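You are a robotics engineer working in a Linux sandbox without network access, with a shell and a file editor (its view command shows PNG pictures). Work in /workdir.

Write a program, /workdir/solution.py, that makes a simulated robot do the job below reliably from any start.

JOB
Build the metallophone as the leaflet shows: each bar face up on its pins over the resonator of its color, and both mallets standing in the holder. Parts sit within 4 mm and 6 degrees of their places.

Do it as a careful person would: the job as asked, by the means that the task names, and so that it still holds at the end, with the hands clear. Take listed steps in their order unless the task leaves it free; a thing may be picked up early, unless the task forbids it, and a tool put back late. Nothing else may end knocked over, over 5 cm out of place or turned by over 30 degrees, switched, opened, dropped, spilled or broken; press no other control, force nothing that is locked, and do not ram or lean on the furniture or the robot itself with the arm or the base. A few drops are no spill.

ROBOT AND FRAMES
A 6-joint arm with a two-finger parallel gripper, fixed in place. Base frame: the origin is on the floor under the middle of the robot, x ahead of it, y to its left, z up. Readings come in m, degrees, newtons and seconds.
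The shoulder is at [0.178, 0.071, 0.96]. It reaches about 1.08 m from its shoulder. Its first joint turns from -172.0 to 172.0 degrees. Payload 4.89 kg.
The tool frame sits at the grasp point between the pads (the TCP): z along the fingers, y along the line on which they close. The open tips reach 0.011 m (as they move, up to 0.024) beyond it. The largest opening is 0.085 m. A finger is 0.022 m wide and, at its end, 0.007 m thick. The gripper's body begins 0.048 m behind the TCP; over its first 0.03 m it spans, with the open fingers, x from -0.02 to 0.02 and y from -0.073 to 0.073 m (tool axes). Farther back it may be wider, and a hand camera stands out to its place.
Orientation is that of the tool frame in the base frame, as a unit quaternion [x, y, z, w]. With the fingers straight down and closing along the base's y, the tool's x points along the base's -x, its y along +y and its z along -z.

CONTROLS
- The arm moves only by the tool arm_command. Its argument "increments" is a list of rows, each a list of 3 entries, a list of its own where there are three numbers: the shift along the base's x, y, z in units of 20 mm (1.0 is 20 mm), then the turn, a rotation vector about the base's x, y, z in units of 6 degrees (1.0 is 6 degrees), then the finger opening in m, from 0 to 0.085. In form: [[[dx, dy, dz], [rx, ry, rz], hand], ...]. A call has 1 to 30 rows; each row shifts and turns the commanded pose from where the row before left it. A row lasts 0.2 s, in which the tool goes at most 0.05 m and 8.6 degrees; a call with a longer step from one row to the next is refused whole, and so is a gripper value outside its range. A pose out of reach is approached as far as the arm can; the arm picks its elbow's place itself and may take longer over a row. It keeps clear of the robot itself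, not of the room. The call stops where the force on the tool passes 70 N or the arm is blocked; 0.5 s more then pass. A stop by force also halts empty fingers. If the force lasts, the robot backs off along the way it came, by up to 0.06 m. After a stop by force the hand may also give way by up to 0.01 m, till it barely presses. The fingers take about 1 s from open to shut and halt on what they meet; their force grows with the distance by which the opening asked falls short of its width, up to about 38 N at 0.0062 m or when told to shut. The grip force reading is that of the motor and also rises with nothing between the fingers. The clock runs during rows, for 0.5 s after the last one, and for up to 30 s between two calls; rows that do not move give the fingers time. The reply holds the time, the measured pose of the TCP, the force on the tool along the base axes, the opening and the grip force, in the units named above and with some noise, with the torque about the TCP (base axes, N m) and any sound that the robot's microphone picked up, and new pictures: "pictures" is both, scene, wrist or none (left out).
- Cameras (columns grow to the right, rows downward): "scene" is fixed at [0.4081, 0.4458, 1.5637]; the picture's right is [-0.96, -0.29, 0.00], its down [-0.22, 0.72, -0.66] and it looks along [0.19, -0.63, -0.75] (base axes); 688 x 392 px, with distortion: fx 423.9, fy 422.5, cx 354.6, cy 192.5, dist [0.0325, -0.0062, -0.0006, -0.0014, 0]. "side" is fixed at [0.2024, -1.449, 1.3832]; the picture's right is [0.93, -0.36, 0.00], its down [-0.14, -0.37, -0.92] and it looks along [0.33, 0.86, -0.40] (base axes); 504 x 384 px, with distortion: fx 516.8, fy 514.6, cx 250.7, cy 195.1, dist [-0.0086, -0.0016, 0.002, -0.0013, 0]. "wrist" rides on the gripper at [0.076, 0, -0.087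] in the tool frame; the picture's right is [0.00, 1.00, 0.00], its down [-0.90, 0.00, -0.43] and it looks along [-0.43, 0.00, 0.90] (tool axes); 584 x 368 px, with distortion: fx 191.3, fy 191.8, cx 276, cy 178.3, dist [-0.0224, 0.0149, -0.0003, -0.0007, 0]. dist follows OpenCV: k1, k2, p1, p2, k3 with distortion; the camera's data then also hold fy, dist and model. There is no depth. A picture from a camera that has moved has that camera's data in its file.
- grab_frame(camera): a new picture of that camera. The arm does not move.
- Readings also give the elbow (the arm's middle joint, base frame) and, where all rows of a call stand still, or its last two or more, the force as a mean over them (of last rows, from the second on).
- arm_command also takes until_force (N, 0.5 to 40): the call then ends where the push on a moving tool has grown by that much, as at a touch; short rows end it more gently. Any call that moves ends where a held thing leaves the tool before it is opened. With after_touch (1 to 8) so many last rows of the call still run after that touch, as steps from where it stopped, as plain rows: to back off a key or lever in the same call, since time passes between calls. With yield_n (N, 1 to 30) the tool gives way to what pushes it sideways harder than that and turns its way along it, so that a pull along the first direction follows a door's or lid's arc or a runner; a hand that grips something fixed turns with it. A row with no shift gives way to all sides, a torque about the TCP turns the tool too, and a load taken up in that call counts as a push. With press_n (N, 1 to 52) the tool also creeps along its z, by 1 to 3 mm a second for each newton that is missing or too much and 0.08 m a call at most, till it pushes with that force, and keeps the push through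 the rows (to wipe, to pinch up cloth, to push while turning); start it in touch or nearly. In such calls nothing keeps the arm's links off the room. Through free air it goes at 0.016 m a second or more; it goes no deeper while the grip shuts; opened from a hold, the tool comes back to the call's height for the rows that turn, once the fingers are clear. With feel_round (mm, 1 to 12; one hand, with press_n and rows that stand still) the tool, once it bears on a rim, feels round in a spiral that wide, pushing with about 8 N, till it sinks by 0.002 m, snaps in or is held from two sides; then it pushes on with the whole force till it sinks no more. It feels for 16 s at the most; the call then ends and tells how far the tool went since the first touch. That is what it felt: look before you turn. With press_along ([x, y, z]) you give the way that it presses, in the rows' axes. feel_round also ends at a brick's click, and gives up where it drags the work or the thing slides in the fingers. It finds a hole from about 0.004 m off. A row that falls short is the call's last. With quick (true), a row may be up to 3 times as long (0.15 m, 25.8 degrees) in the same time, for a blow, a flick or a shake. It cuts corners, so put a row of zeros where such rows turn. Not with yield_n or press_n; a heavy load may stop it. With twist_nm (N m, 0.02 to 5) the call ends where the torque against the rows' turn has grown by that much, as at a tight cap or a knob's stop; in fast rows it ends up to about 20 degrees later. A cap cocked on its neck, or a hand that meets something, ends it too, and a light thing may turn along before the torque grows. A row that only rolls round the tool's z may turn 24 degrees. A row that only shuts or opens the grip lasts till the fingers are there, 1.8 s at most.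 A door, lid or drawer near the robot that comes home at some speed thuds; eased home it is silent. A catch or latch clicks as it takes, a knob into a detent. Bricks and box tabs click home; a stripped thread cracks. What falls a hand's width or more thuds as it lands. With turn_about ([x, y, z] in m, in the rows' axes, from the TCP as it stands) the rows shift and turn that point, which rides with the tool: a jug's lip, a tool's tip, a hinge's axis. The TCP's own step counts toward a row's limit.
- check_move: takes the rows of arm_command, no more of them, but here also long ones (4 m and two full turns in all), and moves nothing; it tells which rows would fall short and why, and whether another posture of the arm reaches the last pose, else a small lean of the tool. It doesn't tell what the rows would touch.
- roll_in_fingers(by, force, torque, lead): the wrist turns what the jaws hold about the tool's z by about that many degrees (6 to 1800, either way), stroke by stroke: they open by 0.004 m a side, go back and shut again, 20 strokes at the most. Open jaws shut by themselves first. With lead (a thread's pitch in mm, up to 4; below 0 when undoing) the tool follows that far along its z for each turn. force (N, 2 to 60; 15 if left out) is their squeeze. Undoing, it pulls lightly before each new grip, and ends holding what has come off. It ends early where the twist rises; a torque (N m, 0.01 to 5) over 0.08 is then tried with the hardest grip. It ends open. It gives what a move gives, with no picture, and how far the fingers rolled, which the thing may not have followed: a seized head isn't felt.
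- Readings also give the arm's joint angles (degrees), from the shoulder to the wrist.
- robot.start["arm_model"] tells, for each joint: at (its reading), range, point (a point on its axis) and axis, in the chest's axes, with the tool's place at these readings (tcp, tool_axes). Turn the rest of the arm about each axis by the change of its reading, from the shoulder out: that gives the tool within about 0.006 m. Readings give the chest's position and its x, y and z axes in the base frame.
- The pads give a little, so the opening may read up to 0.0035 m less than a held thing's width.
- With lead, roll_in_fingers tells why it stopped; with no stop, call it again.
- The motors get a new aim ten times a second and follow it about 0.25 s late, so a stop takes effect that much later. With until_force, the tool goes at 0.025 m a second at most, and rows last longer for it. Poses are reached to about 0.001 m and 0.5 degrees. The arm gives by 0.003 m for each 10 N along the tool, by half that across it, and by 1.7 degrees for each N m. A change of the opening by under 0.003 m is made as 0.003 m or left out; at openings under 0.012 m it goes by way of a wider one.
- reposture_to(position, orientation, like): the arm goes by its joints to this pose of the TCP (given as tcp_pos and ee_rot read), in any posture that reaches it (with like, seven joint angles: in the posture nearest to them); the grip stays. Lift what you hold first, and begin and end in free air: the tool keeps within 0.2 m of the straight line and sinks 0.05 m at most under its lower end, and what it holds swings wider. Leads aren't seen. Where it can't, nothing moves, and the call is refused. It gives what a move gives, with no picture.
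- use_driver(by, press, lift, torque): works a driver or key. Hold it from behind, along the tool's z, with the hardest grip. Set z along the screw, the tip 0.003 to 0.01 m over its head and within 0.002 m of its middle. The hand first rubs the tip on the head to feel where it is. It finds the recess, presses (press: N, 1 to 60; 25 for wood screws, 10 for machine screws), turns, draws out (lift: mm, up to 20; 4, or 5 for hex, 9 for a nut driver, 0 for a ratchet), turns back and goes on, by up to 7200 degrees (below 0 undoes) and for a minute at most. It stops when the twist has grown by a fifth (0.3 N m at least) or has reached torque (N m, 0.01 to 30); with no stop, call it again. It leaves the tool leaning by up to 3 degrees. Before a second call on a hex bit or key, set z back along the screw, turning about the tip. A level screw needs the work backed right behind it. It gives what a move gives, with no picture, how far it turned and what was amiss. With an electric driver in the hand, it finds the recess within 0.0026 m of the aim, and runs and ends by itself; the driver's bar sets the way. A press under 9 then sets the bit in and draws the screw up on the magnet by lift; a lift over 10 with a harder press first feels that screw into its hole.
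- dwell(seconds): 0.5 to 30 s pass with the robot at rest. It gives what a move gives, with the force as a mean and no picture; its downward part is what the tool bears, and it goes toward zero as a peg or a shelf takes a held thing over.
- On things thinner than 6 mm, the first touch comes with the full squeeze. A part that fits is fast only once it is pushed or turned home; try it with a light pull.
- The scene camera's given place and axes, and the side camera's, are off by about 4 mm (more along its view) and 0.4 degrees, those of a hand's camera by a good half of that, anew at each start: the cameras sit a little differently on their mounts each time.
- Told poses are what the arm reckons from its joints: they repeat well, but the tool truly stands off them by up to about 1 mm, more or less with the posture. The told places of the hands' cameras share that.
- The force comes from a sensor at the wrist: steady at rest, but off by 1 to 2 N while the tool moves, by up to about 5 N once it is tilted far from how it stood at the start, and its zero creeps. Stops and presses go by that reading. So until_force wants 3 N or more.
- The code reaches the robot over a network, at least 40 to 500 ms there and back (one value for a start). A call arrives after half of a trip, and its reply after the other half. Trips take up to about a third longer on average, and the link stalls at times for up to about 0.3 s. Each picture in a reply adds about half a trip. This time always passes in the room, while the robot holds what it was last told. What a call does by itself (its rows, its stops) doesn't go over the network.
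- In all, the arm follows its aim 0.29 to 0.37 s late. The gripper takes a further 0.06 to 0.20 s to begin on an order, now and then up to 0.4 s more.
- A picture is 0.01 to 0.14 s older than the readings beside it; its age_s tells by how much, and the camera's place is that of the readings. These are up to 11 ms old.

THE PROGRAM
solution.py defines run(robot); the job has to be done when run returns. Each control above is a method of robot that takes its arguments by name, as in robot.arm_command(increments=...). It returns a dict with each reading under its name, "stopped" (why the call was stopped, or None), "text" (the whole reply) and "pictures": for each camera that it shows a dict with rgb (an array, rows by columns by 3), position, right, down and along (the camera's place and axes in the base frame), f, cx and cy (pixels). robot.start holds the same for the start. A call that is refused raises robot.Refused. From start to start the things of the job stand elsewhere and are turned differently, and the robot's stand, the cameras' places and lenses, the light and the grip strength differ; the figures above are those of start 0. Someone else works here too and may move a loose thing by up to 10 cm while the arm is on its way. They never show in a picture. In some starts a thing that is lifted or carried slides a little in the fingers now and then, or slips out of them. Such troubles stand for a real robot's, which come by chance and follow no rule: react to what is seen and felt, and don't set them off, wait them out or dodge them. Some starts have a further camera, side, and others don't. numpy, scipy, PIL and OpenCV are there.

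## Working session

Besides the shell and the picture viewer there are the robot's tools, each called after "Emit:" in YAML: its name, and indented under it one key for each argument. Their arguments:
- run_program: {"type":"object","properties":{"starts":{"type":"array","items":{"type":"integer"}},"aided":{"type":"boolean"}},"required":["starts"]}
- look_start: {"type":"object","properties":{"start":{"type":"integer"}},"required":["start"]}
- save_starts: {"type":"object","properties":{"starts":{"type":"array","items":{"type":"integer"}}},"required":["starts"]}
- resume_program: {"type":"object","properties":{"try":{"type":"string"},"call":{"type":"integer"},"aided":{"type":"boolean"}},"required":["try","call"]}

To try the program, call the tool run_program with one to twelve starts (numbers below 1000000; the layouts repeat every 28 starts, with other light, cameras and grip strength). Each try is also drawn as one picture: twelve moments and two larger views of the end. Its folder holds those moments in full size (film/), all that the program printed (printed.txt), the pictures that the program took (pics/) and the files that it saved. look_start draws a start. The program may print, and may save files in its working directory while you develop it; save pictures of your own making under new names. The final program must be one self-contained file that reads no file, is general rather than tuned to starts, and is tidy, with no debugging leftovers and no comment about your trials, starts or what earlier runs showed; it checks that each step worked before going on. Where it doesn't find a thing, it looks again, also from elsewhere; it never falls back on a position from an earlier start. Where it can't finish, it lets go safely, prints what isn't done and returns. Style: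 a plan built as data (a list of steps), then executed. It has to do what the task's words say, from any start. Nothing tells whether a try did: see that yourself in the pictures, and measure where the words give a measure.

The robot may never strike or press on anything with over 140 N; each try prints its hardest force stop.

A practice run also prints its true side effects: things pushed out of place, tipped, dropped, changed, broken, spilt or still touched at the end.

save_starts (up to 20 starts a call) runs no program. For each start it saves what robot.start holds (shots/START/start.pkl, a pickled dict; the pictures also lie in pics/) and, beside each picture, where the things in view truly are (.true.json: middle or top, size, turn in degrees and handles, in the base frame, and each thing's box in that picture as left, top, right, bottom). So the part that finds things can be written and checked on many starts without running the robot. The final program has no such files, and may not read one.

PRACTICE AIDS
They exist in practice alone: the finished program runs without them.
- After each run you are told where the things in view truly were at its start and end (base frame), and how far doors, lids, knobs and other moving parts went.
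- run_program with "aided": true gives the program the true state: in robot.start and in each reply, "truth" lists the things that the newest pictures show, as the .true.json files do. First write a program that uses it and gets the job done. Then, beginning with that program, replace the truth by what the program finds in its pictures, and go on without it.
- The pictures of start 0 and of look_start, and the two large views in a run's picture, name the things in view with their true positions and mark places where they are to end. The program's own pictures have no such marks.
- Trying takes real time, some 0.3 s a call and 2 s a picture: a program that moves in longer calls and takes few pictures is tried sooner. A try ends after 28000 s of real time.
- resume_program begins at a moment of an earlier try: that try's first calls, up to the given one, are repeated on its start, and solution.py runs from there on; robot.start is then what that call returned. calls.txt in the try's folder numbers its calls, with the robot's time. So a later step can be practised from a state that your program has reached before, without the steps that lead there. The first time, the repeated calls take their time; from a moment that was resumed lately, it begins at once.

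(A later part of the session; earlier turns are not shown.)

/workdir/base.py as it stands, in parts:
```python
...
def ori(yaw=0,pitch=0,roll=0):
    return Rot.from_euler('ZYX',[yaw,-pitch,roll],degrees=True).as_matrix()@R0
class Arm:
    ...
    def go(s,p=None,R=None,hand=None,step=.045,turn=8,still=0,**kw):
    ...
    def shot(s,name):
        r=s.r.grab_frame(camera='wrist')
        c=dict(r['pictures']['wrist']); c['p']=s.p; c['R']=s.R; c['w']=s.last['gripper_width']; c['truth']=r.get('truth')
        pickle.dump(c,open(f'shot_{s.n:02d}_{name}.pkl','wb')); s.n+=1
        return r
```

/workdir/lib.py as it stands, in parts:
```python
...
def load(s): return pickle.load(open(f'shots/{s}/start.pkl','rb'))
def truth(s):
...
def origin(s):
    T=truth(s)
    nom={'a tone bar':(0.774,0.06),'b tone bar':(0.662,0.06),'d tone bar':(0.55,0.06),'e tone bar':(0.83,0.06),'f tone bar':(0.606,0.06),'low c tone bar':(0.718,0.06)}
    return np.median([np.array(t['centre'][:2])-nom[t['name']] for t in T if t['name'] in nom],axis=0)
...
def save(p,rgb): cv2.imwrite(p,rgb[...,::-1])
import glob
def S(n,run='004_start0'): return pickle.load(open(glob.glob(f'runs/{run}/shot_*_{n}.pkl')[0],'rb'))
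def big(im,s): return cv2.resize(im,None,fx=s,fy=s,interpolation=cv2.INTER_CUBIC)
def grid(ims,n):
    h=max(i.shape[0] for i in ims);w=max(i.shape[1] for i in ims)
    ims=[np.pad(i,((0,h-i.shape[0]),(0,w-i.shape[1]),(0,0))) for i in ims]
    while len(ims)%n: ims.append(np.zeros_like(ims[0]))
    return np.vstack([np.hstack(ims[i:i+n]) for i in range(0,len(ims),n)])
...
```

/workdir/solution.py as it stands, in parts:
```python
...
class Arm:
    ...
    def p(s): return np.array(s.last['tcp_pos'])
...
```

```bash
cd /workdir
mkdir -p src; cat > src/a_head.py <<'E'
"""Build the metallophone: resonators, pin rails, tone bars and mallets, in the leaflet's order.

Every part has a small 3D model. Parts are found by searching the pictures for their outlines and
colours, and measured by fitting the model's edges to the hand camera's pictures. Grasps are chosen
with a model of the arm and the hand, so that they reach and stay clear at both ends of a carry.
Lengths are in metres and angles in degrees unless a name says otherwise.
"""
from collections import namedtuple
from itertools import product

import cv2
import numpy as np
from scipy.spatial.transform import Rotation

MM = 0.001
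X, Y, Z = np.eye(3)


# ---------------------------------------------------------------- poses

def unit(v):
    return v / np.maximum(np.linalg.norm(v, axis=-1, keepdims=True), 1e-12)


def turn(axis, degrees):
    return Rotation.from_rotvec(np.multiply.outer(np.radians(degrees), axis)).as_matrix()


def rotvec(rotation):
    return Rotation.from_matrix(rotation).as_rotvec(degrees=True)


def pose(position=(0, 0, 0), rotation=np.eye(3)):
    """A 4 x 4 pose, or a stack of them."""
    position, rotation = np.asarray(position, float), np.asarray(rotation, float)
    out = np.zeros(np.broadcast_shapes(position.shape[:-1], rotation.shape[:-2]) + (4, 4))
    out[..., :3, :3], out[..., :3, 3], out[..., 3, 3] = rotation, position, 1
    return out


def inverse(T):
    back = np.swapaxes(T[..., :3, :3], -1, -2)
    return pose(-(back @ T[..., :3, 3:])[..., 0], back)


def apply(T, points):
    return np.asarray(points, float) @ np.swapaxes(T[..., :3, :3], -1, -2) + T[..., None, :3, 3]


def shifted(T, by):
    return pose(T[..., :3, 3] + by, T[..., :3, :3])


def nudge(step):
    """The pose of a small step: a shift in metres, then a rotation vector in radians."""
    return pose(step[:3], Rotation.from_rotvec(step[3:]).as_matrix())


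def step_of(T):
    return np.r_[T[:3, 3], Rotation.from_matrix(T[:3, :3]).as_rotvec()]


def axes_from(z, x):
    """The rotation with this z axis and with its x axis as near to x as can be."""
    z = unit(np.asarray(z, float))
    y = unit(np.cross(z, x))
    return np.stack(np.broadcast_arrays(np.cross(y, z), y, z), -1)


def angle(a, b):
    return np.degrees(np.arccos(np.clip(np.sum(unit(a) * unit(b), -1), -1, 1)))


E
cat > src/b_shapes.py <<'E'
# ---------------------------------------------------------------- models of the things

class Shape:
    """Solids (boxes, and rods along z) and the edges that a picture shows of them, in millimetres.

    An edge point has a place, a tangent, a vector that points out of the feature, and a tone:
    -1 where the feature is darker than what surrounds it, +1 where it is lighter, 0 for either.
    """

    def __init__(self):
        self.boxes, self.rods = np.zeros((0, 6)), np.zeros((0, 5))
        self.edges, self.flanks, self.balls = np.zeros((0, 11)), np.zeros((0, 6)), np.zeros((0, 4))

    def _add(self, places, tangents, outs, tone, weight):
        extra = np.tile([tone, weight], (len(places), 1))
        rows = np.c_[places * MM, np.broadcast_to(tangents, places.shape), np.broadcast_to(outs, places.shape), extra]
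        self.edges = np.r_[self.edges, rows]

    def line(self, a, b, weight=1.0, pitch=4.0):
        a, b = np.array(a, float), np.array(b, float)
        count = max(2, int(np.linalg.norm(b - a) / pitch + 0.3))
        self._add(a + np.outer((np.arange(count) + 0.5) / count, b - a), unit(b - a), 0 * a, 0, weight)

    def circle(self, centre, radius, tone=0, weight=1.0):
        count = 12 if radius < 7 else 28
        phase = 2 * np.pi * (np.arange(count) + 0.5) / count
        outs = np.c_[np.cos(phase), np.sin(phase), 0 * phase]
        self._add(centre + radius * outs, np.cross(Z, outs), outs, tone, weight)

    def box(self, xs, ys, zs, weight=1.0, pitch=4.0):
        low, high = np.array([sorted(xs), sorted(ys), sorted(zs)], float).T
        self.boxes = np.r_[self.boxes, [np.r_[low + high, high - low] * MM / 2]]
        for corner, axis in product(product((0, 1), repeat=3), range(3)):
            if weight and not corner[axis] and high[axis] - low[axis] > 4:
                a = np.where(corner, high, low)
                self.line(a, np.where(np.arange(3) == axis, high, a), weight, pitch)

    def rod(self, x, y, zs, radius, tone=0, weight=1.0):
        self.rods = np.r_[self.rods, [np.array([x, y, np.mean(zs), radius, np.ptp(zs) / 2]) * MM]]
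        count = max(3, int(np.ptp(zs) / 3 + 0.3))
        for z in min(zs) + np.ptp(zs) * (np.arange(count) + 0.5) / count:
            self.flanks = np.r_[self.flanks, [[x * MM, y * MM, z * MM, radius * MM, tone, weight]]]

    def ball(self, z, radius):
        self.rods = np.r_[self.rods, [np.array([0, 0, z, 0.85 * radius, 0.7 * radius]) * MM]]
        self.balls = np.r_[self.balls, [np.array([0, 0, z, radius]) * MM]]

    def outline(self, eye):
        """The edge points for an eye at this place: the fixed ones, and the flanks of what is round."""
        found = [self.edges]
        if len(self.flanks):
            middles, radius = self.flanks[:, :3], self.flanks[:, 3:4]
            towards = (eye - middles) * [1, 1, 0]
            share = np.minimum(radius / np.linalg.norm(towards, axis=1, keepdims=True), 0.999)
            for side in (-1, 1):
                outs = share * unit(towards) + side * np.sqrt(1 - share ** 2) * np.cross(Z, unit(towards))
                found.append(np.c_[middles + radius * outs, np.tile(Z, (len(outs), 1)), outs, self.flanks[:, 4:]])
        for *middle, radius in self.balls:
            u, v, w = axes_from(eye - middle, X + 0.3 * Y).T
            share = radius / np.linalg.norm(eye - middle)
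            phase = np.linspace(0, 2 * np.pi, 24, endpoint=False)[:, None]
            round_ = np.cos(phase) * u + np.sin(phase) * v
            outs = share * w + np.sqrt(1 - share ** 2) * round_
            found.append(np.c_[middle + radius * outs, np.cross(w, round_), outs, np.tile([-1, 1], (24, 1))])
        return np.concatenate(found)

    def hides(self, eye, points, skin):
        """Which points lie behind the solids, taken as thinner by skin, for an eye at this place."""
        rays = points - eye
        rays[np.abs(rays) < 1e-9] = 1e-9
        hidden = np.zeros(len(points), bool)
        for box in self.boxes:
            a, b = (box[:3] - box[3:] + skin - eye) / rays, (box[:3] + box[3:] - skin - eye) / rays
            enter, leave = np.minimum(a, b).max(1), np.maximum(a, b).min(1)
            hidden |= (enter < leave) & (enter < 1) & (leave > 0)
        flat = np.sum(rays[:, :2] ** 2, 1)
        for x, y, z, radius, half in self.rods:
            offset = eye[:2] - (x, y)
            middle = -(rays[:, :2] @ offset) / flat
            square = middle ** 2 - (offset @ offset - (radius - skin) ** 2) / flat
            span = np.sqrt(np.maximum(square, 0))
            a, b = (z - half + skin - eye[2]) / rays[:, 2], (z + half - skin - eye[2]) / rays[:, 2]
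            enter, leave = np.maximum(middle - span, np.minimum(a, b)), np.minimum(middle + span, np.maximum(a, b))
            hidden |= (square > 0) & (enter < leave) & (enter < 1) & (leave > 0)
        return hidden

    def distance(self, points):
        """How far the points are from the solids; below zero inside them."""
        overs = [np.abs(points - box[:3]) - box[3:] for box in self.boxes]
        for x, y, z, radius, half in self.rods:
            overs.append(np.stack([np.hypot(points[..., 0] - x, points[..., 1] - y) - radius,
                                   np.abs(points[..., 2] - z) - half], -1))
        return np.min([np.linalg.norm(np.maximum(over, 0), axis=-1) + np.minimum(over.max(-1), 0)
                       for over in overs], 0)

    def corners(self):
        """The corners of the box around all solids."""
        middles = np.r_[self.boxes[:, :3], self.rods[:, :3]]
        halves = np.r_[self.boxes[:, 3:], self.rods[:, [3, 3, 4]]]
        return np.array(list(product(*zip((middles - halves).min(0), (middles + halves).max(0)))))


E
cat > src/d_vision.py <<'E'
# ---------------------------------------------------------------- pictures and edge fitting

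class View:
    """A picture with its camera. For the hand's camera, mount is how far it sits off its told place."""

    def __init__(self, picture, mount=None, opening=None):
        self.rgb = np.asarray(picture['rgb'], np.float32)
        axes = np.array([picture['right'], picture['down'], picture['along']], float).T
        self.told = pose(picture['position'], Rotation.from_matrix(axes).as_matrix())
        self.focal = np.array([picture['f'], picture.get('fy', picture['f'])])
        self.centre = np.array([picture['cx'], picture['cy']])
        self.dist = np.array(picture.get('dist', np.zeros(5)), float)
        self.mount, self.slack, self.cache = mount, np.eye(4), {}
        self.free = np.zeros(self.rgb.shape[:2], np.uint8)
        self.free[3:-3, 3:-3] = 1
        if opening is not None:
            self._mask_hand(opening)

    def _mask_hand(self, opening):
        for corners in hand_blocks(opening):
            local = apply(inverse(HAND_CAMERA @ self.mount), corners)
            pixels = local[:, :2] / np.maximum(local[:, 2:], 5 * MM) * self.focal + self.centre
            hull = cv2.convexHull(np.round(pixels).astype(np.int32))
            cv2.fillConvexPoly(self.free, hull, 0)
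            cv2.polylines(self.free, [hull], True, 0, 5)

    @property
    def pose(self):
        return self.told @ self.slack if self.mount is None else self.told @ self.slack @ self.mount

    def project(self, points):
        """Pixels of these points; far outside the picture for those that the lens cannot see."""
        T = self.pose
        local = (points - T[:3, 3]) @ T[:3, :3]
        depth = np.maximum(local[..., 2], 1e-4)
        x, y = np.clip(local[..., 0] / depth, -9, 9), np.clip(local[..., 1] / depth, -9, 9)
        k1, k2, p1, p2, k3 = self.dist
        square = x * x + y * y
        bounded = np.minimum(square, 4)
        gain = 1 + bounded * (k1 + bounded * (k2 + bounded * k3))
        u = x * gain + 2 * p1 * x * y + p2 * (square + 2 * x * x)
        v = y * gain + 2 * p2 * x * y + p1 * (square + 2 * y * y)
        return np.where(local[..., 2:] > 1e-3, np.stack([u, v], -1) * self.focal + self.centre, -999.0)

    def shows(self, pixels):
        height, width = self.free.shape
        u, v = np.moveaxis(np.round(pixels).astype(int), -1, 0)
        return self.free[np.clip(v, 0, height - 1), np.clip(u, 0, width - 1)] > 0


def sample(image, pixels):
    """The image's values at these pixels, interpolated."""
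    flat = pixels.reshape(-1, 2).astype(np.float32)
    padded = np.pad(flat, ((0, -len(flat) % 256 + 256), (0, 0))).reshape(-1, 256, 2)
    values = cv2.remap(image, padded, None, cv2.INTER_LINEAR, borderMode=cv2.BORDER_REPLICATE)
    return values.reshape(-1, *image.shape[2:])[:len(flat)].reshape(pixels.shape[:-1] + image.shape[2:])


class Body:
    """A shape at a pose."""

    def __init__(self, shape, at=None):
        self.shape, self.pose = shape, at

    def hides(self, eye, points, skin):
        back = inverse(self.pose)
        local, eye = apply(back, points), apply(back, [eye])[0]
        corners = self.shape.corners()
        middle, rays = corners.mean(0) - eye, unit(local - eye)
        near = np.linalg.norm(np.cross(rays, middle), axis=1) < np.linalg.norm(np.ptp(corners, axis=0)) / 2 + 5 * MM
        hidden = np.zeros(len(points), bool)
        if near.any():
            hidden[near] = self.shape.hides(eye, local[near], skin)
        return hidden


def visible_edges(view, body, others):
    """The body's edge points that this view shows, in the body's own frame."""
    eye = view.pose[:3, 3]
    edges = body.shape.outline(apply(inverse(body.pose), [eye])[0])
    edges = edges[view.shows(view.project(apply(body.pose, edges[:, :3])))]
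    for other in [body] + [other for other in others if other is not body]:
        if len(edges) and other.pose is not None:
            edges = edges[~other.hides(eye, apply(body.pose, edges[:, :3]), 0.15 * MM if other is body else 0.3 * MM)]
    return edges


Match = namedtuple('Match', 'points normals targets weights found')


def match_edges(view, body, others, reach):
    """For each visible edge point, the picture's edge that lies across it within about reach pixels."""
    edges = visible_edges(view, body, others)
    points = apply(body.pose, edges[:, :3])
    pixels = view.project(points)
    along = view.project(points + 1e-4 * edges[:, 3:6] @ body.pose[:3, :3].T) - pixels
    outward = view.project(points + 1e-4 * edges[:, 6:9] @ body.pose[:3, :3].T) - pixels
    spread = np.linalg.norm(along, axis=1) * 1e4 * np.linalg.norm(points - view.pose[:3, 3], axis=1) / view.focal[0]
    along = unit(along)
    normals = along[:, ::-1] * [1, -1]
    normals *= np.where(np.sum(normals * outward, 1) < 0, -1, 1)[:, None]

    steps = np.arange(-np.ceil(2 * reach) - 3, np.ceil(2 * reach) + 4) / 2
    line = pixels[:, None] + steps[:, None] * normals[:, None]
    profile = sum(sample(view.rgb, line + side * along[:, None]) for side in (-0.8, 0, 0.8)) / 3
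    change = profile[:, 3:] + profile[:, 2:-1] - profile[:, 1:-2] - profile[:, :-3]
    steps, light = (steps[1:-2] + steps[2:-1]) / 2, change.mean(2)
    strength = np.sqrt(light ** 2 + 2 * np.sum((change - light[..., None]) ** 2, 2)) / 2
    strength *= np.where(light * edges[:, 9:10] > 0, 0.15, 1)

    before, here, after = strength[:, :-2], strength[:, 1:-1], strength[:, 2:]
    merit = np.sqrt(here) * np.exp(-(steps[1:-1] / reach) ** 2) * ((here >= before) & (here > after))
    pick = (np.arange(len(points)), merit.argmax(1))
    before, here, after = before[pick], here[pick], after[pick]
    offset = steps[1:-1][pick[1]] + 0.25 * np.clip((after - before) / np.maximum(2 * here - before - after, 1e-6), -1, 1)
    found = np.clip((here - 2.5) / 7, 0, 1) * (merit[pick] > 0)
    return Match(edges[:, :3], normals, pixels + offset[:, None] * normals, edges[:, 10] * np.minimum(spread, 1), found)


def misfit(view, body, match):
    """How many pixels the matched points lie off their edges."""
    return np.sum((view.project(apply(body.pose, match.points)) - match.targets) * match.normals, 1)


def agreement(body, views, others):
    """The share of the body's visible outline that the pictures confirm, and how many points that is of."""
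    good = total = 0.0
    for view in views:
        match = match_edges(view, body, others, 2.0)
        good += np.sum(match.weights * match.found * np.exp(-(misfit(view, body, match) / 1.1) ** 2))
        total += match.weights.sum()
    return good / max(total, 1e-6), total


def spreads(shift, degrees):
    return np.r_[np.broadcast_to(shift, 3) * MM, np.radians(np.broadcast_to(degrees, 3))]


def fit(bodies, views, others, reaches, slack=None, mount=None):
    """Move bodies until their edges lie on those of the pictures.

    bodies maps each body to how far it may be off, along and about its own axes. With slack, each
    camera may be off by that much, too; with mount, so may the hand camera's seat, in all views alike.
    """
    movers = [(body, 'pose', spread) for body, spread in bodies.items()]
    movers += [(view, 'slack', slack) for view in views if slack is not None]
    starts = [getattr(thing, name) for thing, name, _ in movers]
    priors = [spread for _, _, spread in movers] + ([] if mount is None else [mount])
    stiffness = 1 / np.concatenate(priors) ** 2
    for reach in reaches:
        matches = [(i, body, j, view, match_edges(view, body, others, reach))
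                   for (i, body), (j, view) in product(enumerate(bodies), enumerate(views))]
        for width in (1.0 * reach, 0.6 * reach, 0.4 * reach):
            moved = [step_of(inverse(start) @ getattr(thing, name)) for (thing, name, _), start in zip(movers, starts)]
            moved += [] if mount is None else [step_of(views[0].mount)]
            hessian, pull = np.diag(stiffness), -stiffness * np.concatenate(moved)
            for i, body, j, view, match in matches:
                points = apply(body.pose, match.points)
                pixels = view.project(points)
                error = np.sum((pixels - match.targets) * match.normals, 1)
                slope = np.stack([np.sum((view.project(points + 1e-5 * axis) - pixels) * match.normals, 1) * 1e5
                                  for axis in (X, Y, Z)], 1)
                frames = [(i, body.pose, 1)]
                frames += [] if slack is None else [(len(bodies) + j, view.told @ view.slack, -1)]
                frames += [] if mount is None else [(len(movers), view.pose, -1)]
                rows = np.hstack([sign * np.c_[slope @ T[:3, :3], np.cross(points - T[:3, 3], slope) @ T[:3, :3]]
                                  for _, T, sign in frames])
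                index = np.concatenate([6 * k + np.arange(6) for k, _, _ in frames])
                weight = match.weights * match.found / (1 + (error / width) ** 2) ** 2
                hessian[np.ix_(index, index)] += rows.T @ (rows * weight[:, None])
                pull[index] -= rows.T @ (weight * error)
            steps = np.linalg.solve(hessian, pull).reshape(-1, 6)
            for (thing, name, _), step in zip(movers, steps):
                setattr(thing, name, getattr(thing, name) @ nudge(step))
            if mount is not None:
                views[0].mount[:] = views[0].mount @ nudge(steps[-1])


E
cat > src/c_hand.py <<'E'
# ---------------------------------------------------------------- model of the hand

OPEN = 0.085
HAND_CAMERA = pose((0.076, 0, -0.087), axes_from((-0.4305, 0, 0.9026), Y))


def fingertip(opening):
    """How far the fingertips reach beyond the TCP at this opening."""
    return np.sqrt(0.0575 ** 2 - (opening / 2 - 0.0057) ** 2) - 0.033


def hand_links(opening):
    """One finger's links as (y, z) of both ends, half their thickness, and half their width along x."""
    pad, tip = opening / 2, fingertip(opening)
    knuckle, heel = (pad + 0.0075, tip - 0.0445), (pad + 0.0255, tip - 0.051)
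    crank = (0.055 + 0.007 * opening / OPEN, -0.0635 - 0.0235 * opening / OPEN)
    return [((pad + 0.0037, tip - 0.0037), (pad + 0.0037, tip - 0.036), 0.0037, 0.011),
            ((pad + 0.008, tip - 0.041), heel, 0.007, 0.0135),
            (knuckle, (0.0132, -0.0775), 0.007, 0.0195),
            (heel, crank, 0.007, 0.0135),
            (crank, (0.0306, -0.0835), 0.007, 0.0135)]


def hand_blocks(opening):
    """Corners of the blocks that make up the hand, in the tool's frame."""
    blocks = [np.array(list(product((-0.02, 0.02), (-0.03, 0.03), (-0.063, -0.08)))),
              np.array(list(product((-0.032, 0.032), (-0.042, 0.042), (-0.074, -0.09))))]
    for (a, b, thick, wide), side in product(hand_links(opening), (-1, 1)):
        along = unit(np.subtract(b, a)) * thick
        across = np.array([along[1], -along[0]])
        ends = [end + sign * across for end in (a - along, b + along) for sign in (-1, 1)]
        blocks.append(np.array([(x, side * y, z) for y, z in ends for x in (-wide, wide)]))
    return blocks


E
cat > dev.py <<'E'
import glob,pickle,numpy as np,cv2,re
from lib import *
for f in sorted(glob.glob('src/*.py')):
    exec(compile(open(f).read(),f,'exec'))
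np.set_printoptions(precision=4,suppress=True,linewidth=160)
def shots(run): return {re.sub(r'.*shot_\d+_|\.pkl','',f):pickle.load(open(f,'rb')) for f in sorted(glob.glob(f'runs/{run}/shot_*.pkl'))}
def draw(view,bodies,others=None,s=2,crop=None,mask=True):
    im=view.rgb.copy()
    if mask: im[view.free==0]=im[view.free==0]*.6+[0,0,90]
    im=big(im.clip(0,255).astype(np.uint8),s)
    for b in bodies:
        if b.pose is None: continue
        e=visible_edges(view,b,others if others is not None else bodies)
        for u,v in view.project(apply(b.pose,e[:,:3])):
            cv2.circle(im,(int(((u+.5)*s-.5)*8),int(((v+.5)*s-.5)*8)),int(4*s*.9),(0,255,255),-1,cv2.LINE_AA,3)
    if crop: x0,y0,x1,y1=[int(c*s) for c in crop]; im=im[y0:y1,x0:x1]
    return im
E
cat > calib.py <<'E'
from dev import *
P=dict(top=74,hr=14,bw=26,bt=10,wy0=160,wy1=180,ww=74,ny0=160,ny1=180,nw=55.5,pwx=56.5,pnx=36.5,py=170,pr=3,ph=10,hy=220,hw=42,hz=52,hhx=24,hhy=200,hhr=4.5,sx0=24,sx1=34,sz0=6,sz1=16,
 cr=16,ir=10.5,ch=10,br=13, rl=182,rw=8,rh=12,rhx=170.3,rhr=3.5,fl=157,fw=6,fh=15,pinr=1.7,pinh=33,pp=40.07, lab=21,bhr=2.6,
 mr=3.5,ml=187,mb=10)
L=dict(c=199,d=188,e=177,f=172,g=163,a=153,b=145,c2=138)
for i,k in enumerate(L): P['L'+k]=L[k]; P['H'+k]=54.7-i*2.35
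TL=dict(red=79,orange=70,yellow=62,green=58,blue=52,purple=46,pink=40,white=34)
for k in TL: P['T'+k]=TL[k]
def mk(kind,P,n=None):
    s=Shape(); p=type('p',(),P)
    if kind=='frame':
        s.box((-p.bw,p.bw),(-160,160),(p.top-p.bt,p.top),.5)
        s.box((-p.ww,p.ww),(p.wy0,p.wy1),(0,p.top),.5); s.box((-p.nw,p.nw),(-p.ny0,-p.ny1),(0,p.top),.5)
        s.box((-p.hw,p.hw),(-p.ny1,-p.hy),(0,p.hz),.5)
        for sg in(-1,1):
            s.box((sg*p.sx0,sg*p.sx1),(-160,160),(p.sz0,p.sz1),.3)
            s.circle((sg*p.hhx,-p.hhy,p.hz),p.hhr,-1)
            for x,y in((p.pwx,p.py),(p.pnx,-p.py)): s.rod(sg*x,y,(p.top,p.top+p.ph),p.pr,1); s.circle((sg*x,y,p.top+p.ph),p.pr,1)
        for i in range(8): s.circle((0,140-40*i,p.top),p.hr)
    if kind=='tube':
        s.rod(0,0,(-p.ch,0),p.cr); s.rod(0,0,(-P['T'+n],-p.ch),p.br)
        s.circle((0,0,0),p.cr); s.circle((0,0,0),p.ir,-1); s.circle((0,0,-p.ch),p.cr); s.circle((0,0,-P['T'+n]),p.br)
    if kind=='bar':
        l=P['L'+n]/2; s.box((-l,l),(-13,13),(-8,0))
        for sg in(-1,1): s.circle((sg*P['H'+n],0,0),p.bhr,-1); s.line((sg*p.lab,-13,0),(sg*p.lab,13,0))
    if kind=='rail':
        s.box((-p.rl,p.rl),(-p.rw,p.rw),(0,p.rh)); s.box((-p.fl,p.fl),(-p.fw,p.fw),(p.rh,p.fh),.5)
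        for sg in(-1,1): s.circle((sg*p.rhx,0,p.rh),p.rhr,-1)
        for i in range(8): s.rod((i-3.5)*p.pp,0,(p.fh,p.pinh),p.pinr,-1); s.circle(((i-3.5)*p.pp,0,p.pinh),p.pinr,-1)
    if kind=='mallet':
        s.rod(0,0,(0,p.ml-p.mb),p.mr,1); s.ball(p.ml,p.mb); s.circle((0,0,0),p.mr,1)
    return s
def scene(run,start):
    sh=shots(run); mount=np.eye(4)
    views=[View(c,mount,c['w']) for n,c in sh.items() if not n.startswith('leaf') and n not in('g2','g3','over','frameL-90')]
    o=np.r_[origin(start),0]; B=[]
    def add(kind,n,at): b=Body(mk(kind,P,n),at); b.kind=kind;b.n=n; B.append(b)
    add('frame',None,pose(o+[.75,-.25,.749]))
    for t in truth(start):
        c=np.array(t['centre']); nm=t['name'].split()[0]
        if t['tilt']: continue
        if 'reson' in t['name']: add('tube',nm,pose([c[0],c[1],t['foot_top_z'][1]]))
        if 'bar' in t['name']: add('bar',{'low':'c'}.get(nm,nm),pose([c[0],c[1],.764],turn(Z,t['yaw'])))
        if 'rail' in t['name']: add('rail',None,pose([c[0],c[1],.749],turn(Z,t['yaw'])))
    add('bar','c2',pose(o+[.606,-.6,.764],turn(Z,90)))
    if start==3: add('tube','white',pose(o+[.728,-.506,.783]))
    for x in(.786,.836): add('mallet',None,pose(o+[x,-.498,.762],axes_from(-Y,X)))
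    return views,B,mount
SC=[scene('004_start0',0),scene('005_start3',3),scene('005_start17',17)]
names=list(P)
for it in range(7):
    H=np.eye(len(names))/9.;g=np.zeros(len(names))
    for views,B,mount in SC:
        fit({b:spreads(5,2) for b in B},views,B,[5,3] if it==0 else [2.5 if it<4 else 1.8],mount=spreads(3,.3),slack=None if it<2 else spreads(.4,.05))
        for b in B:
            ms=[(v,match_edges(v,b,B,3 if it<4 else 1.8)) for v in views]
            J=[];E=[];W=[]
            sh1={}
            for k in names:
                s1=mk(b.kind,{**P,k:P[k]+1e-4},b.n)
                if any(getattr(s1,a).shape!=getattr(b.shape,a).shape for a in('edges','flanks')): continue
                if any(np.any(getattr(s1,a)!=getattr(b.shape,a)) for a in('edges','flanks','balls')): sh1[k]=s1
            for v,m in ms:
                if not len(m.points): continue
                eye=apply(inverse(b.pose),[v.pose[:3,3]])[0]; all0=b.shape.outline(eye)[:,:3]
                idx=np.argmin(((m.points[:,None]-all0[None])**2).sum(2),1); e=misfit(v,b,m)
                j=np.zeros((len(e),len(names)+6))
                for k,s1 in sh1.items(): j[:,names.index(k)]=(misfit(v,b,m._replace(points=s1.outline(eye)[idx,:3]))-e)/1e-4
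                for a in range(6):
                    b1=Body(b.shape,b.pose@nudge(np.eye(6)[a]*1e-6)); j[:,len(names)+a]=(misfit(v,b1,m)-e)/1e-6*1e-3
                dist=np.linalg.norm(m.points-eye,axis=1)
                J.append(j);E.append(e);W.append(m.weights*m.found/(1+(e/(1.2 if it<4 else .6))**2)**2*np.minimum(1,(.14/dist)**2))
            J=np.vstack(J);E=np.concatenate(E);W=np.concatenate(W)
            A=J.T@(J*W[:,None]); r=J.T@(W*E); n=len(names); D=np.linalg.inv(A[n:,n:]+np.eye(6)*1e-3)
            H+=A[:n,:n]-A[:n,n:]@D@A[n:,:n]; g+=r[:n]-A[:n,n:]@D@r[n:]
    d=-np.linalg.solve(H,g)
    for k,x in zip(names,d): P[k]+=x
    for views,B,mount in SC:
        for b in B: b.shape=mk(b.kind,P,b.n)
print({k:round(float(v),2) for k,v in P.items()})
for views,B,mount in SC:
    print('mount',step_of(mount)*[1e3,1e3,1e3,57.3,57.3,57.3])
    print('slack',np.std([step_of(v.slack) for v in views],0)*[1e3,1e3,1e3,57.3,57.3,57.3])
    for b in B[:6]+B[-4:]: print(b.kind,b.n,b.pose[:3,3],b.pose[:3,2],np.round(agreement(b,views,B),2))
views,B,mount=SC[0]
save('v/a.png',grid([draw(views[i],B,s=3,crop=(0,0,584,300)) for i in (2,10)],1))
E
time python3 calib.py
```

```text
{'top': 75.4, 'hr': 13.54, 'bw': 25.95, 'bt': 9.41, 'wy0': 160.83, 'wy1': 180.97, 'ww': 75.83, 'ny0': 160.07, 'ny1': 180.64, 'nw': 55.52, 'pwx': 56.31, 'pnx': 36.18, 'py': 170.99, 'pr': 2.96, 'ph': 10.28, 'hy': 217.83, 'hw': 41.82, 'hz': 53.51, 'hhx': 23.97, 'hhy': 200.03, 'hhr': 4.28, 'sx0': 22.96, 'sx1': 34.46, 'sz0': 9.01, 'sz1': 18.58, 'cr': 15.94, 'ir': 10.0, 'ch': 11.45, 'br': 12.75, 'rl': 182.01, 'rw': 8.13, 'rh': 13.02, 'rhx': 171.24, 'rhr': 3.28, 'fl': 157.47, 'fw': 5.61, 'fh': 16.1, 'pinr': 1.87, 'pinh': 30.99, 'pp': 40.03, 'lab': 21.97, 'bhr': 2.66, 'mr': 3.71, 'ml': 189.21, 'mb': 10.44, 'Lc':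 199.15, 'Hc': 54.68, 'Ld': 187.94, 'Hd': 52.31, 'Le': 177.7, 'He': 49.94, 'Lf': 172.01, 'Hf': 47.57, 'Lg': 162.37, 'Hg': 45.05, 'La': 153.83, 'Ha': 42.85, 'Lb': 145.04, 'Hb': 40.43, 'Lc2': 140.55, 'Hc2': 37.97, 'Tred': 76.81, 'Torange': 68.24, 'Tyellow': 59.96, 'Tgreen': 56.63, 'Tblue': 49.4, 'Tpurple': 43.56, 'Tpink': 38.55, 'Twhite': 37.01}
mount [ 0.1071  1.6665  0.1716 -0.2115  0.1083  0.0541]
slack [0.2903 0.281  0.1702 0.0504 0.0284 0.0197]
frame None [ 0.7509 -0.2508  0.7497] [-0.003  0.     1.   ] [   0.73 5778.72]
bar a [0.764  0.0743 0.764 ] [-0.0363 -0.0009  0.9993] [   0.79 1183.01]
bar b [0.663  0.0614 0.7638] [-0.0169  0.0001  0.9999] [   0.83 1013.29]
tube blue [ 0.6569 -0.6832  0.801 ] [-0.0017 -0.0072  1.    ] [  0.8  391.71]
bar d [0.5509 0.0615 0.7635] [-0.0387  0.0012  0.9993] [  0.9  319.68]
bar e [0.8307 0.0612 0.7642] [-0.0059  0.0028  1.    ] [   0.73 1174.28]
tube yellow [ 0.7288 -0.6842  0.8115] [-0.0011  0.0053  1.    ] [  0.91 370.18]
bar c2 [ 0.607  -0.5983  0.7643] [-0.0142  0.002   0.9999] [  0.81 982.31]
mallet None [ 0.7871 -0.4973  0.7646] [-0.002  -1.     -0.0007] [  0.76 915.16]
mallet None [ 0.8344 -0.4969  0.7659] [-0.0008 -1.     -0.0058] [   0.66 1003.42]
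mount [ 0.5565 -0.381   2.151  -0.1526 -0.1018  0.0188]
slack [0.2188 0.3956 0.3383 0.0761 0.0465 0.0238]
frame None [ 0.8483 -0.1012  0.7506] [ 0.0025 -0.0006  1.    ] [   0.76 4222.29]
bar a [0.8725 0.2108 0.7651] [-0.04   -0.0019  0.9992] [  0.78 784.54]
bar b [0.7605 0.211  0.765 ] [-0.0153 -0.0031  0.9999] [  0.76 620.11]
tube blue [ 0.7667 -0.5361  0.8007] [-0.0011 -0.006   1.    ] [  0.79 208.03]
bar d [0.6488 0.2114 0.7636] [-0.0148 -0.0611  0.998 ] [  0.73 390.64]
bar e [0.9285 0.2108 0.765 ] [ 0.0205 -0.0004  0.9998] [  0.72 850.55]
bar c2 [ 0.7043 -0.4494  0.7649] [-0.0218  0.0041  0.9998] [  0.74 448.43]
tube white [ 0.8264 -0.3551  0.788 ] [-0.0022  0.014   0.9999] [  0.78 451.83]
mallet None [ 0.8844 -0.3484  0.7656] [ 0.0018 -1.     -0.006 ] [  0.83 496.53]
mallet None [ 0.9317 -0.3488  0.7663] [ 0.0075 -0.9999 -0.014 ] [  0.74 617.17]
mount [-1.0237 -2.2326 -1.0663 -0.0146  0.084  -0.1532]
slack [0.2912 0.1906 0.1219 0.0518 0.0292 0.0203]
frame None [ 0.852  -0.1528  0.75  ] [-0.0003  0.0004  1.    ] [   0.78 4264.66]
bar a [0.8765 0.1594 0.7641] [-0.0402  0.0018  0.9992] [  0.83 800.97]
bar b [0.7644 0.1595 0.7639] [-0.0061 -0.001   1.    ] [  0.81 629.13]
tube blue [ 0.779  -0.4907  0.8011] [ 0.0023 -0.005   1.    ] [  0.82 398.03]
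bar d [0.6524 0.1596 0.7639] [-0.0187 -0.0043  0.9998] [  0.91 391.61]
bar e [0.9325 0.1592 0.7643] [-0.001   0.0017  1.    ] [  0.78 847.12]
tube yellow [ 0.8298 -0.5869  0.8116] [-0.0054  0.0077  1.    ] [  0.87 220.12]
bar c2 [ 0.7079 -0.5006  0.7643] [-0.0364  0.0001  0.9993] [  0.77 469.72]
mallet None [ 0.8879 -0.4006  0.7655] [ 0.0055 -0.9999 -0.0122] [  0.78 506.31]
mallet None [ 0.9347 -0.4007  0.7671] [ 0.0107 -0.9998 -0.0186] [  0.73 622.64]
real	1m13.182s
user	1m42.327s
sys	0m1.044s
```

View /workdir/v/a.png

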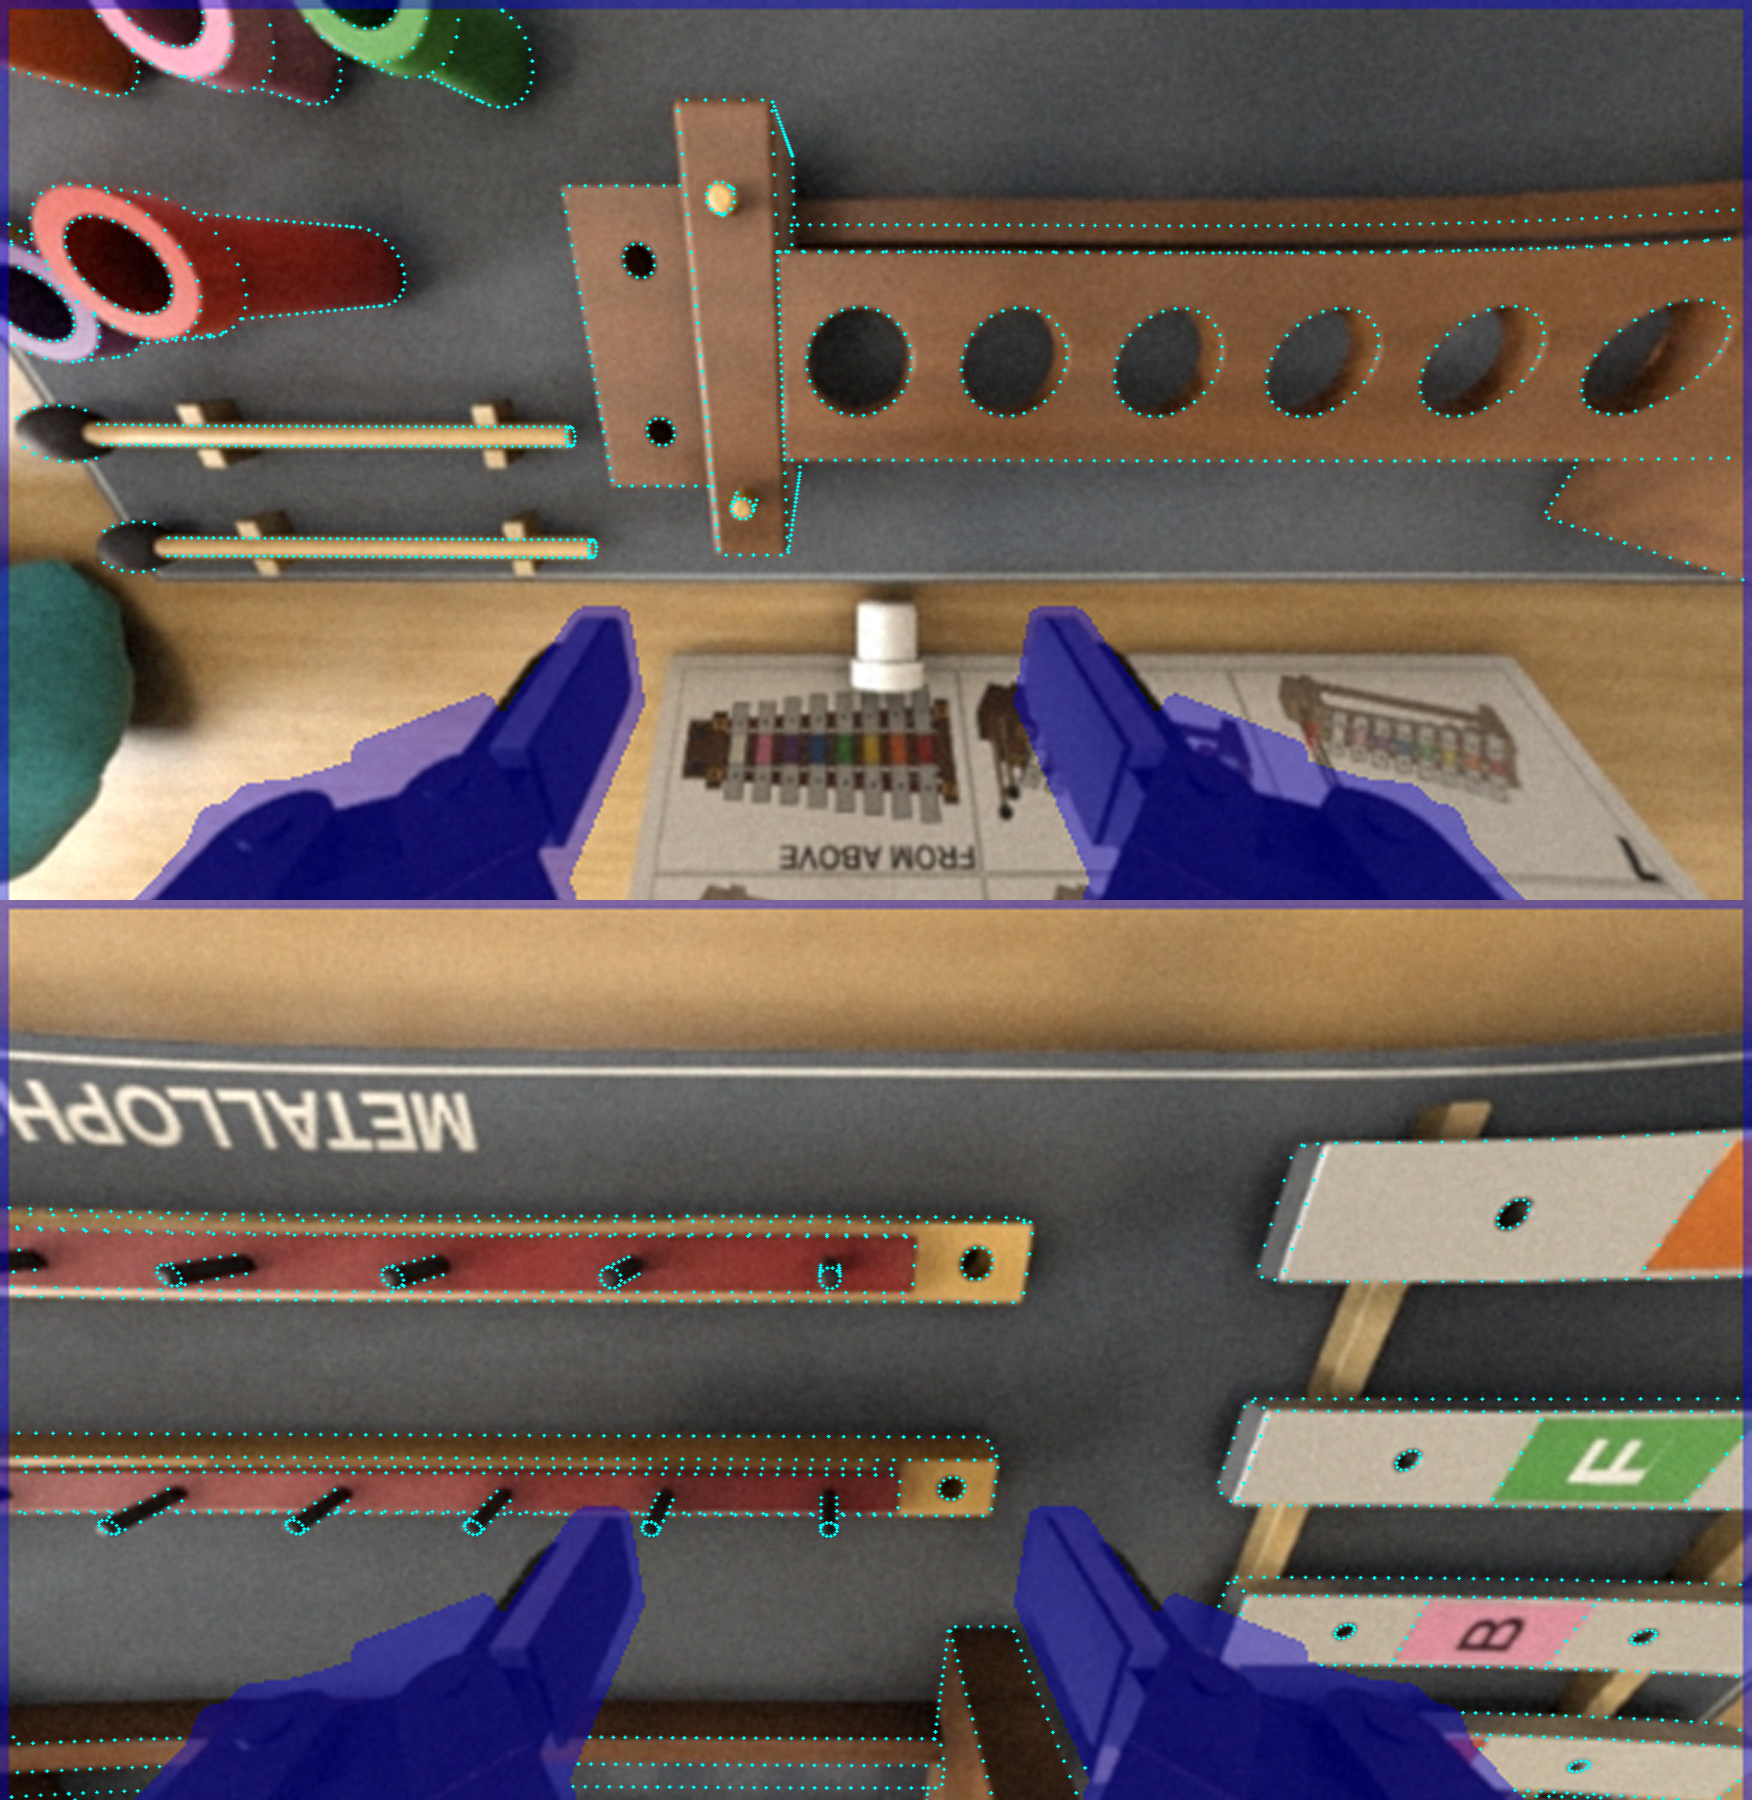

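```bash
cd /workdir
python3 - <<'E'
from dev import *
sh=shots('005_start17')
save('v/a.png',grid([sh[n]['rgb'] for n in sh],3))
E
```

```text
(no output)
```

View /workdir/v/a.png

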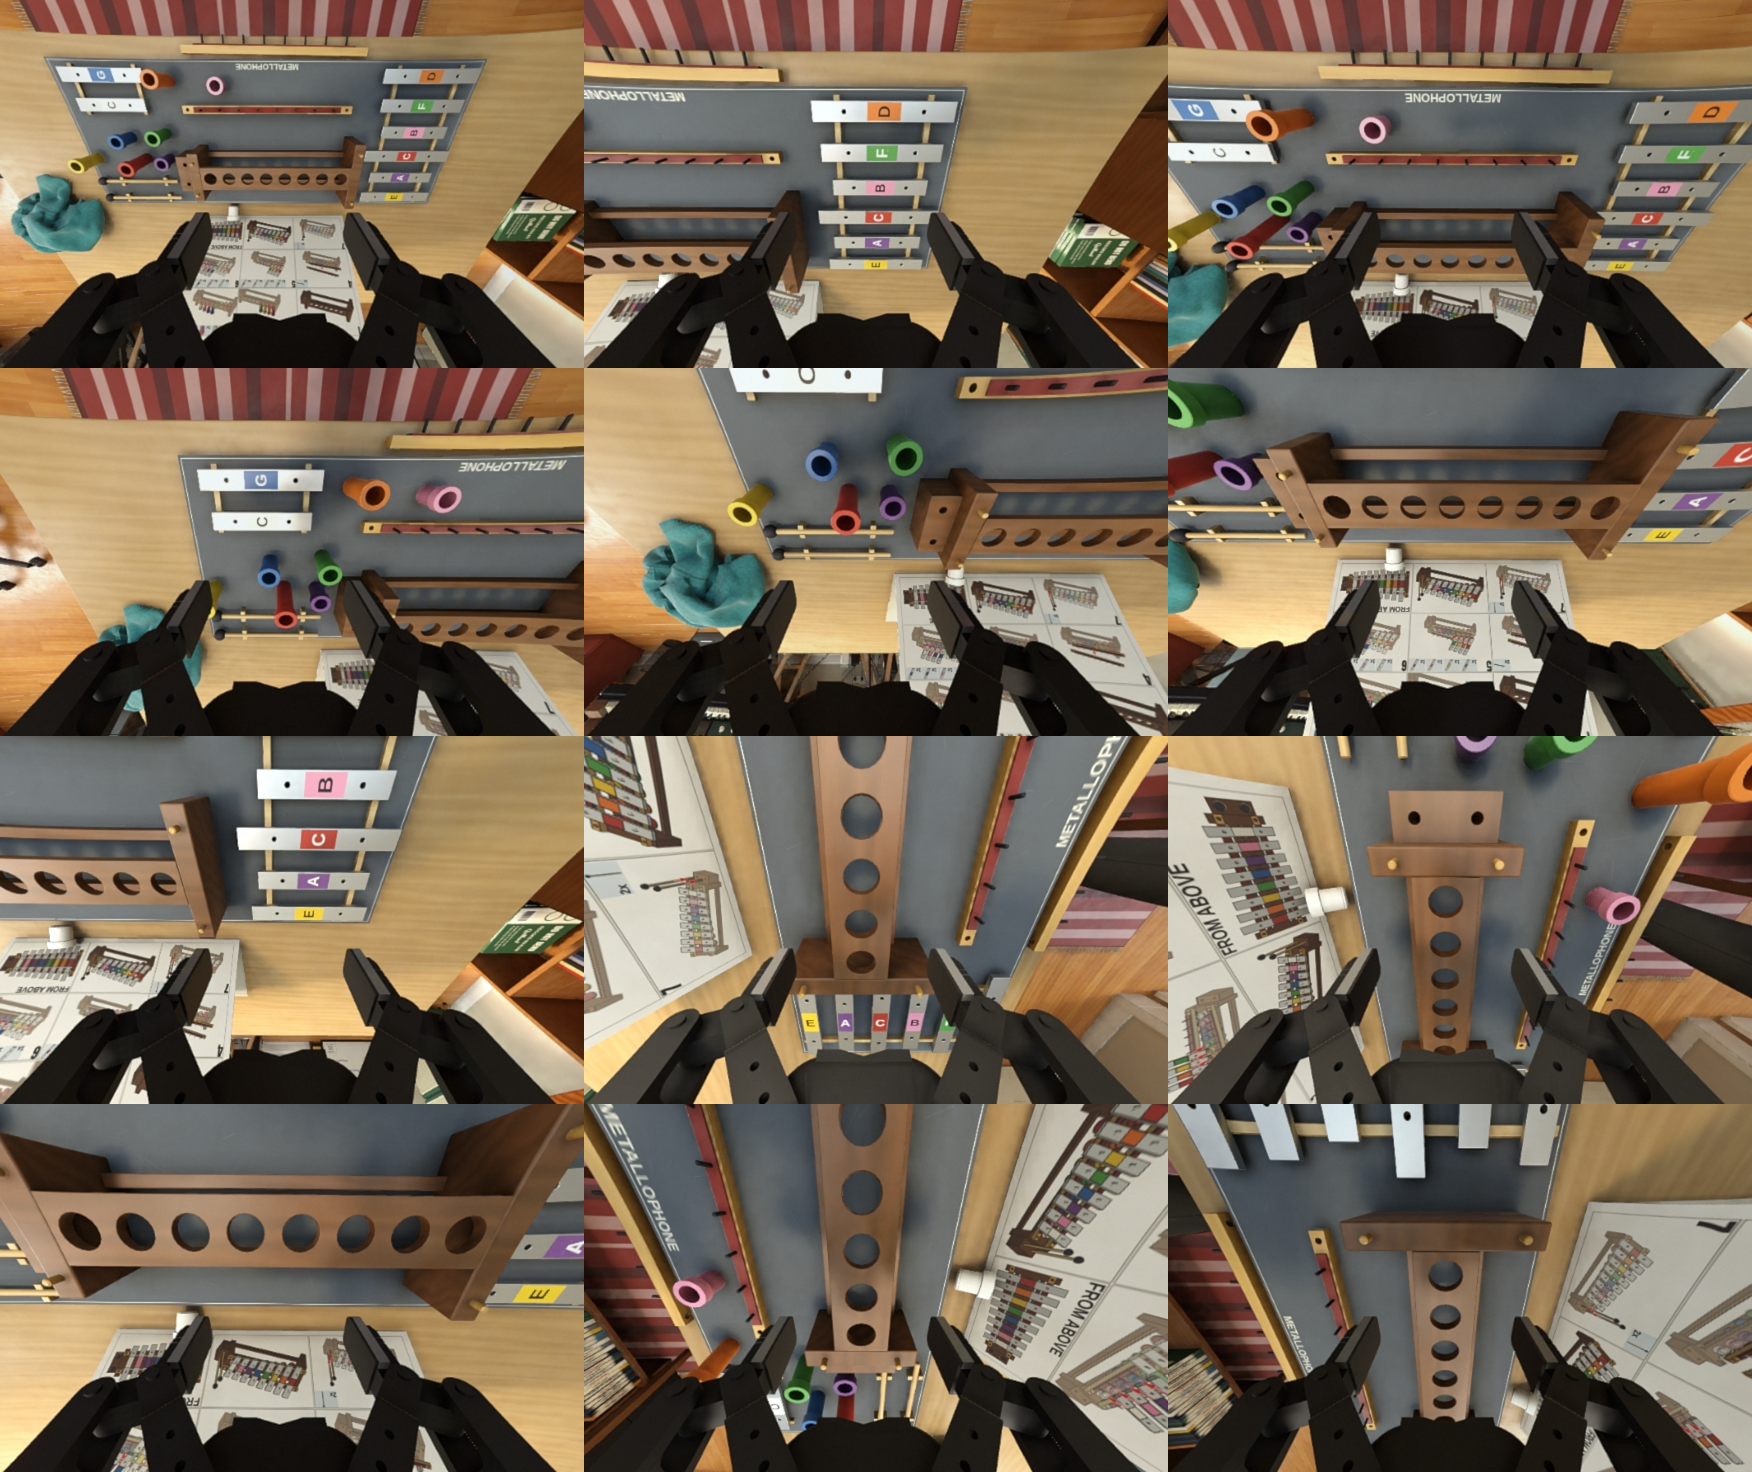

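```bash
cd /workdir; cat base.py - > solution.py <<'E'
def run(robot):
    a=Arm(robot)
    T={t['name']:t for t in robot.start['truth']}
    o=np.array(T['b tone bar']['centre'])-[.662,.06,.76]
    F=np.array([.75,-.25,.749])+o
    pickle.dump(robot.start,open('start.pkl','wb'))
    def view(name,p,yaw=0,pitch=0,hand=None):
        r=a.go(F+p,ori(yaw,pitch),hand=hand,still=1)
        return a.shot(name)
    view('over',np.array([.70,-.17,1.11])-F)
    view('fL',[0,.26,.19],0,10);view('nL',[-.16,.28,.19]); view('nM',[-.16,-.03,.19]); view('nR',[-.16,-.33,.19])
    view('fR',[-.05,-.28,.19],0,15); view('c90b',[0,-.12,.13],90); view('c0',[.05,0,.13],0);  view('cm90b',[0,.12,.13],-90)
E
```

```text
(no output)
```

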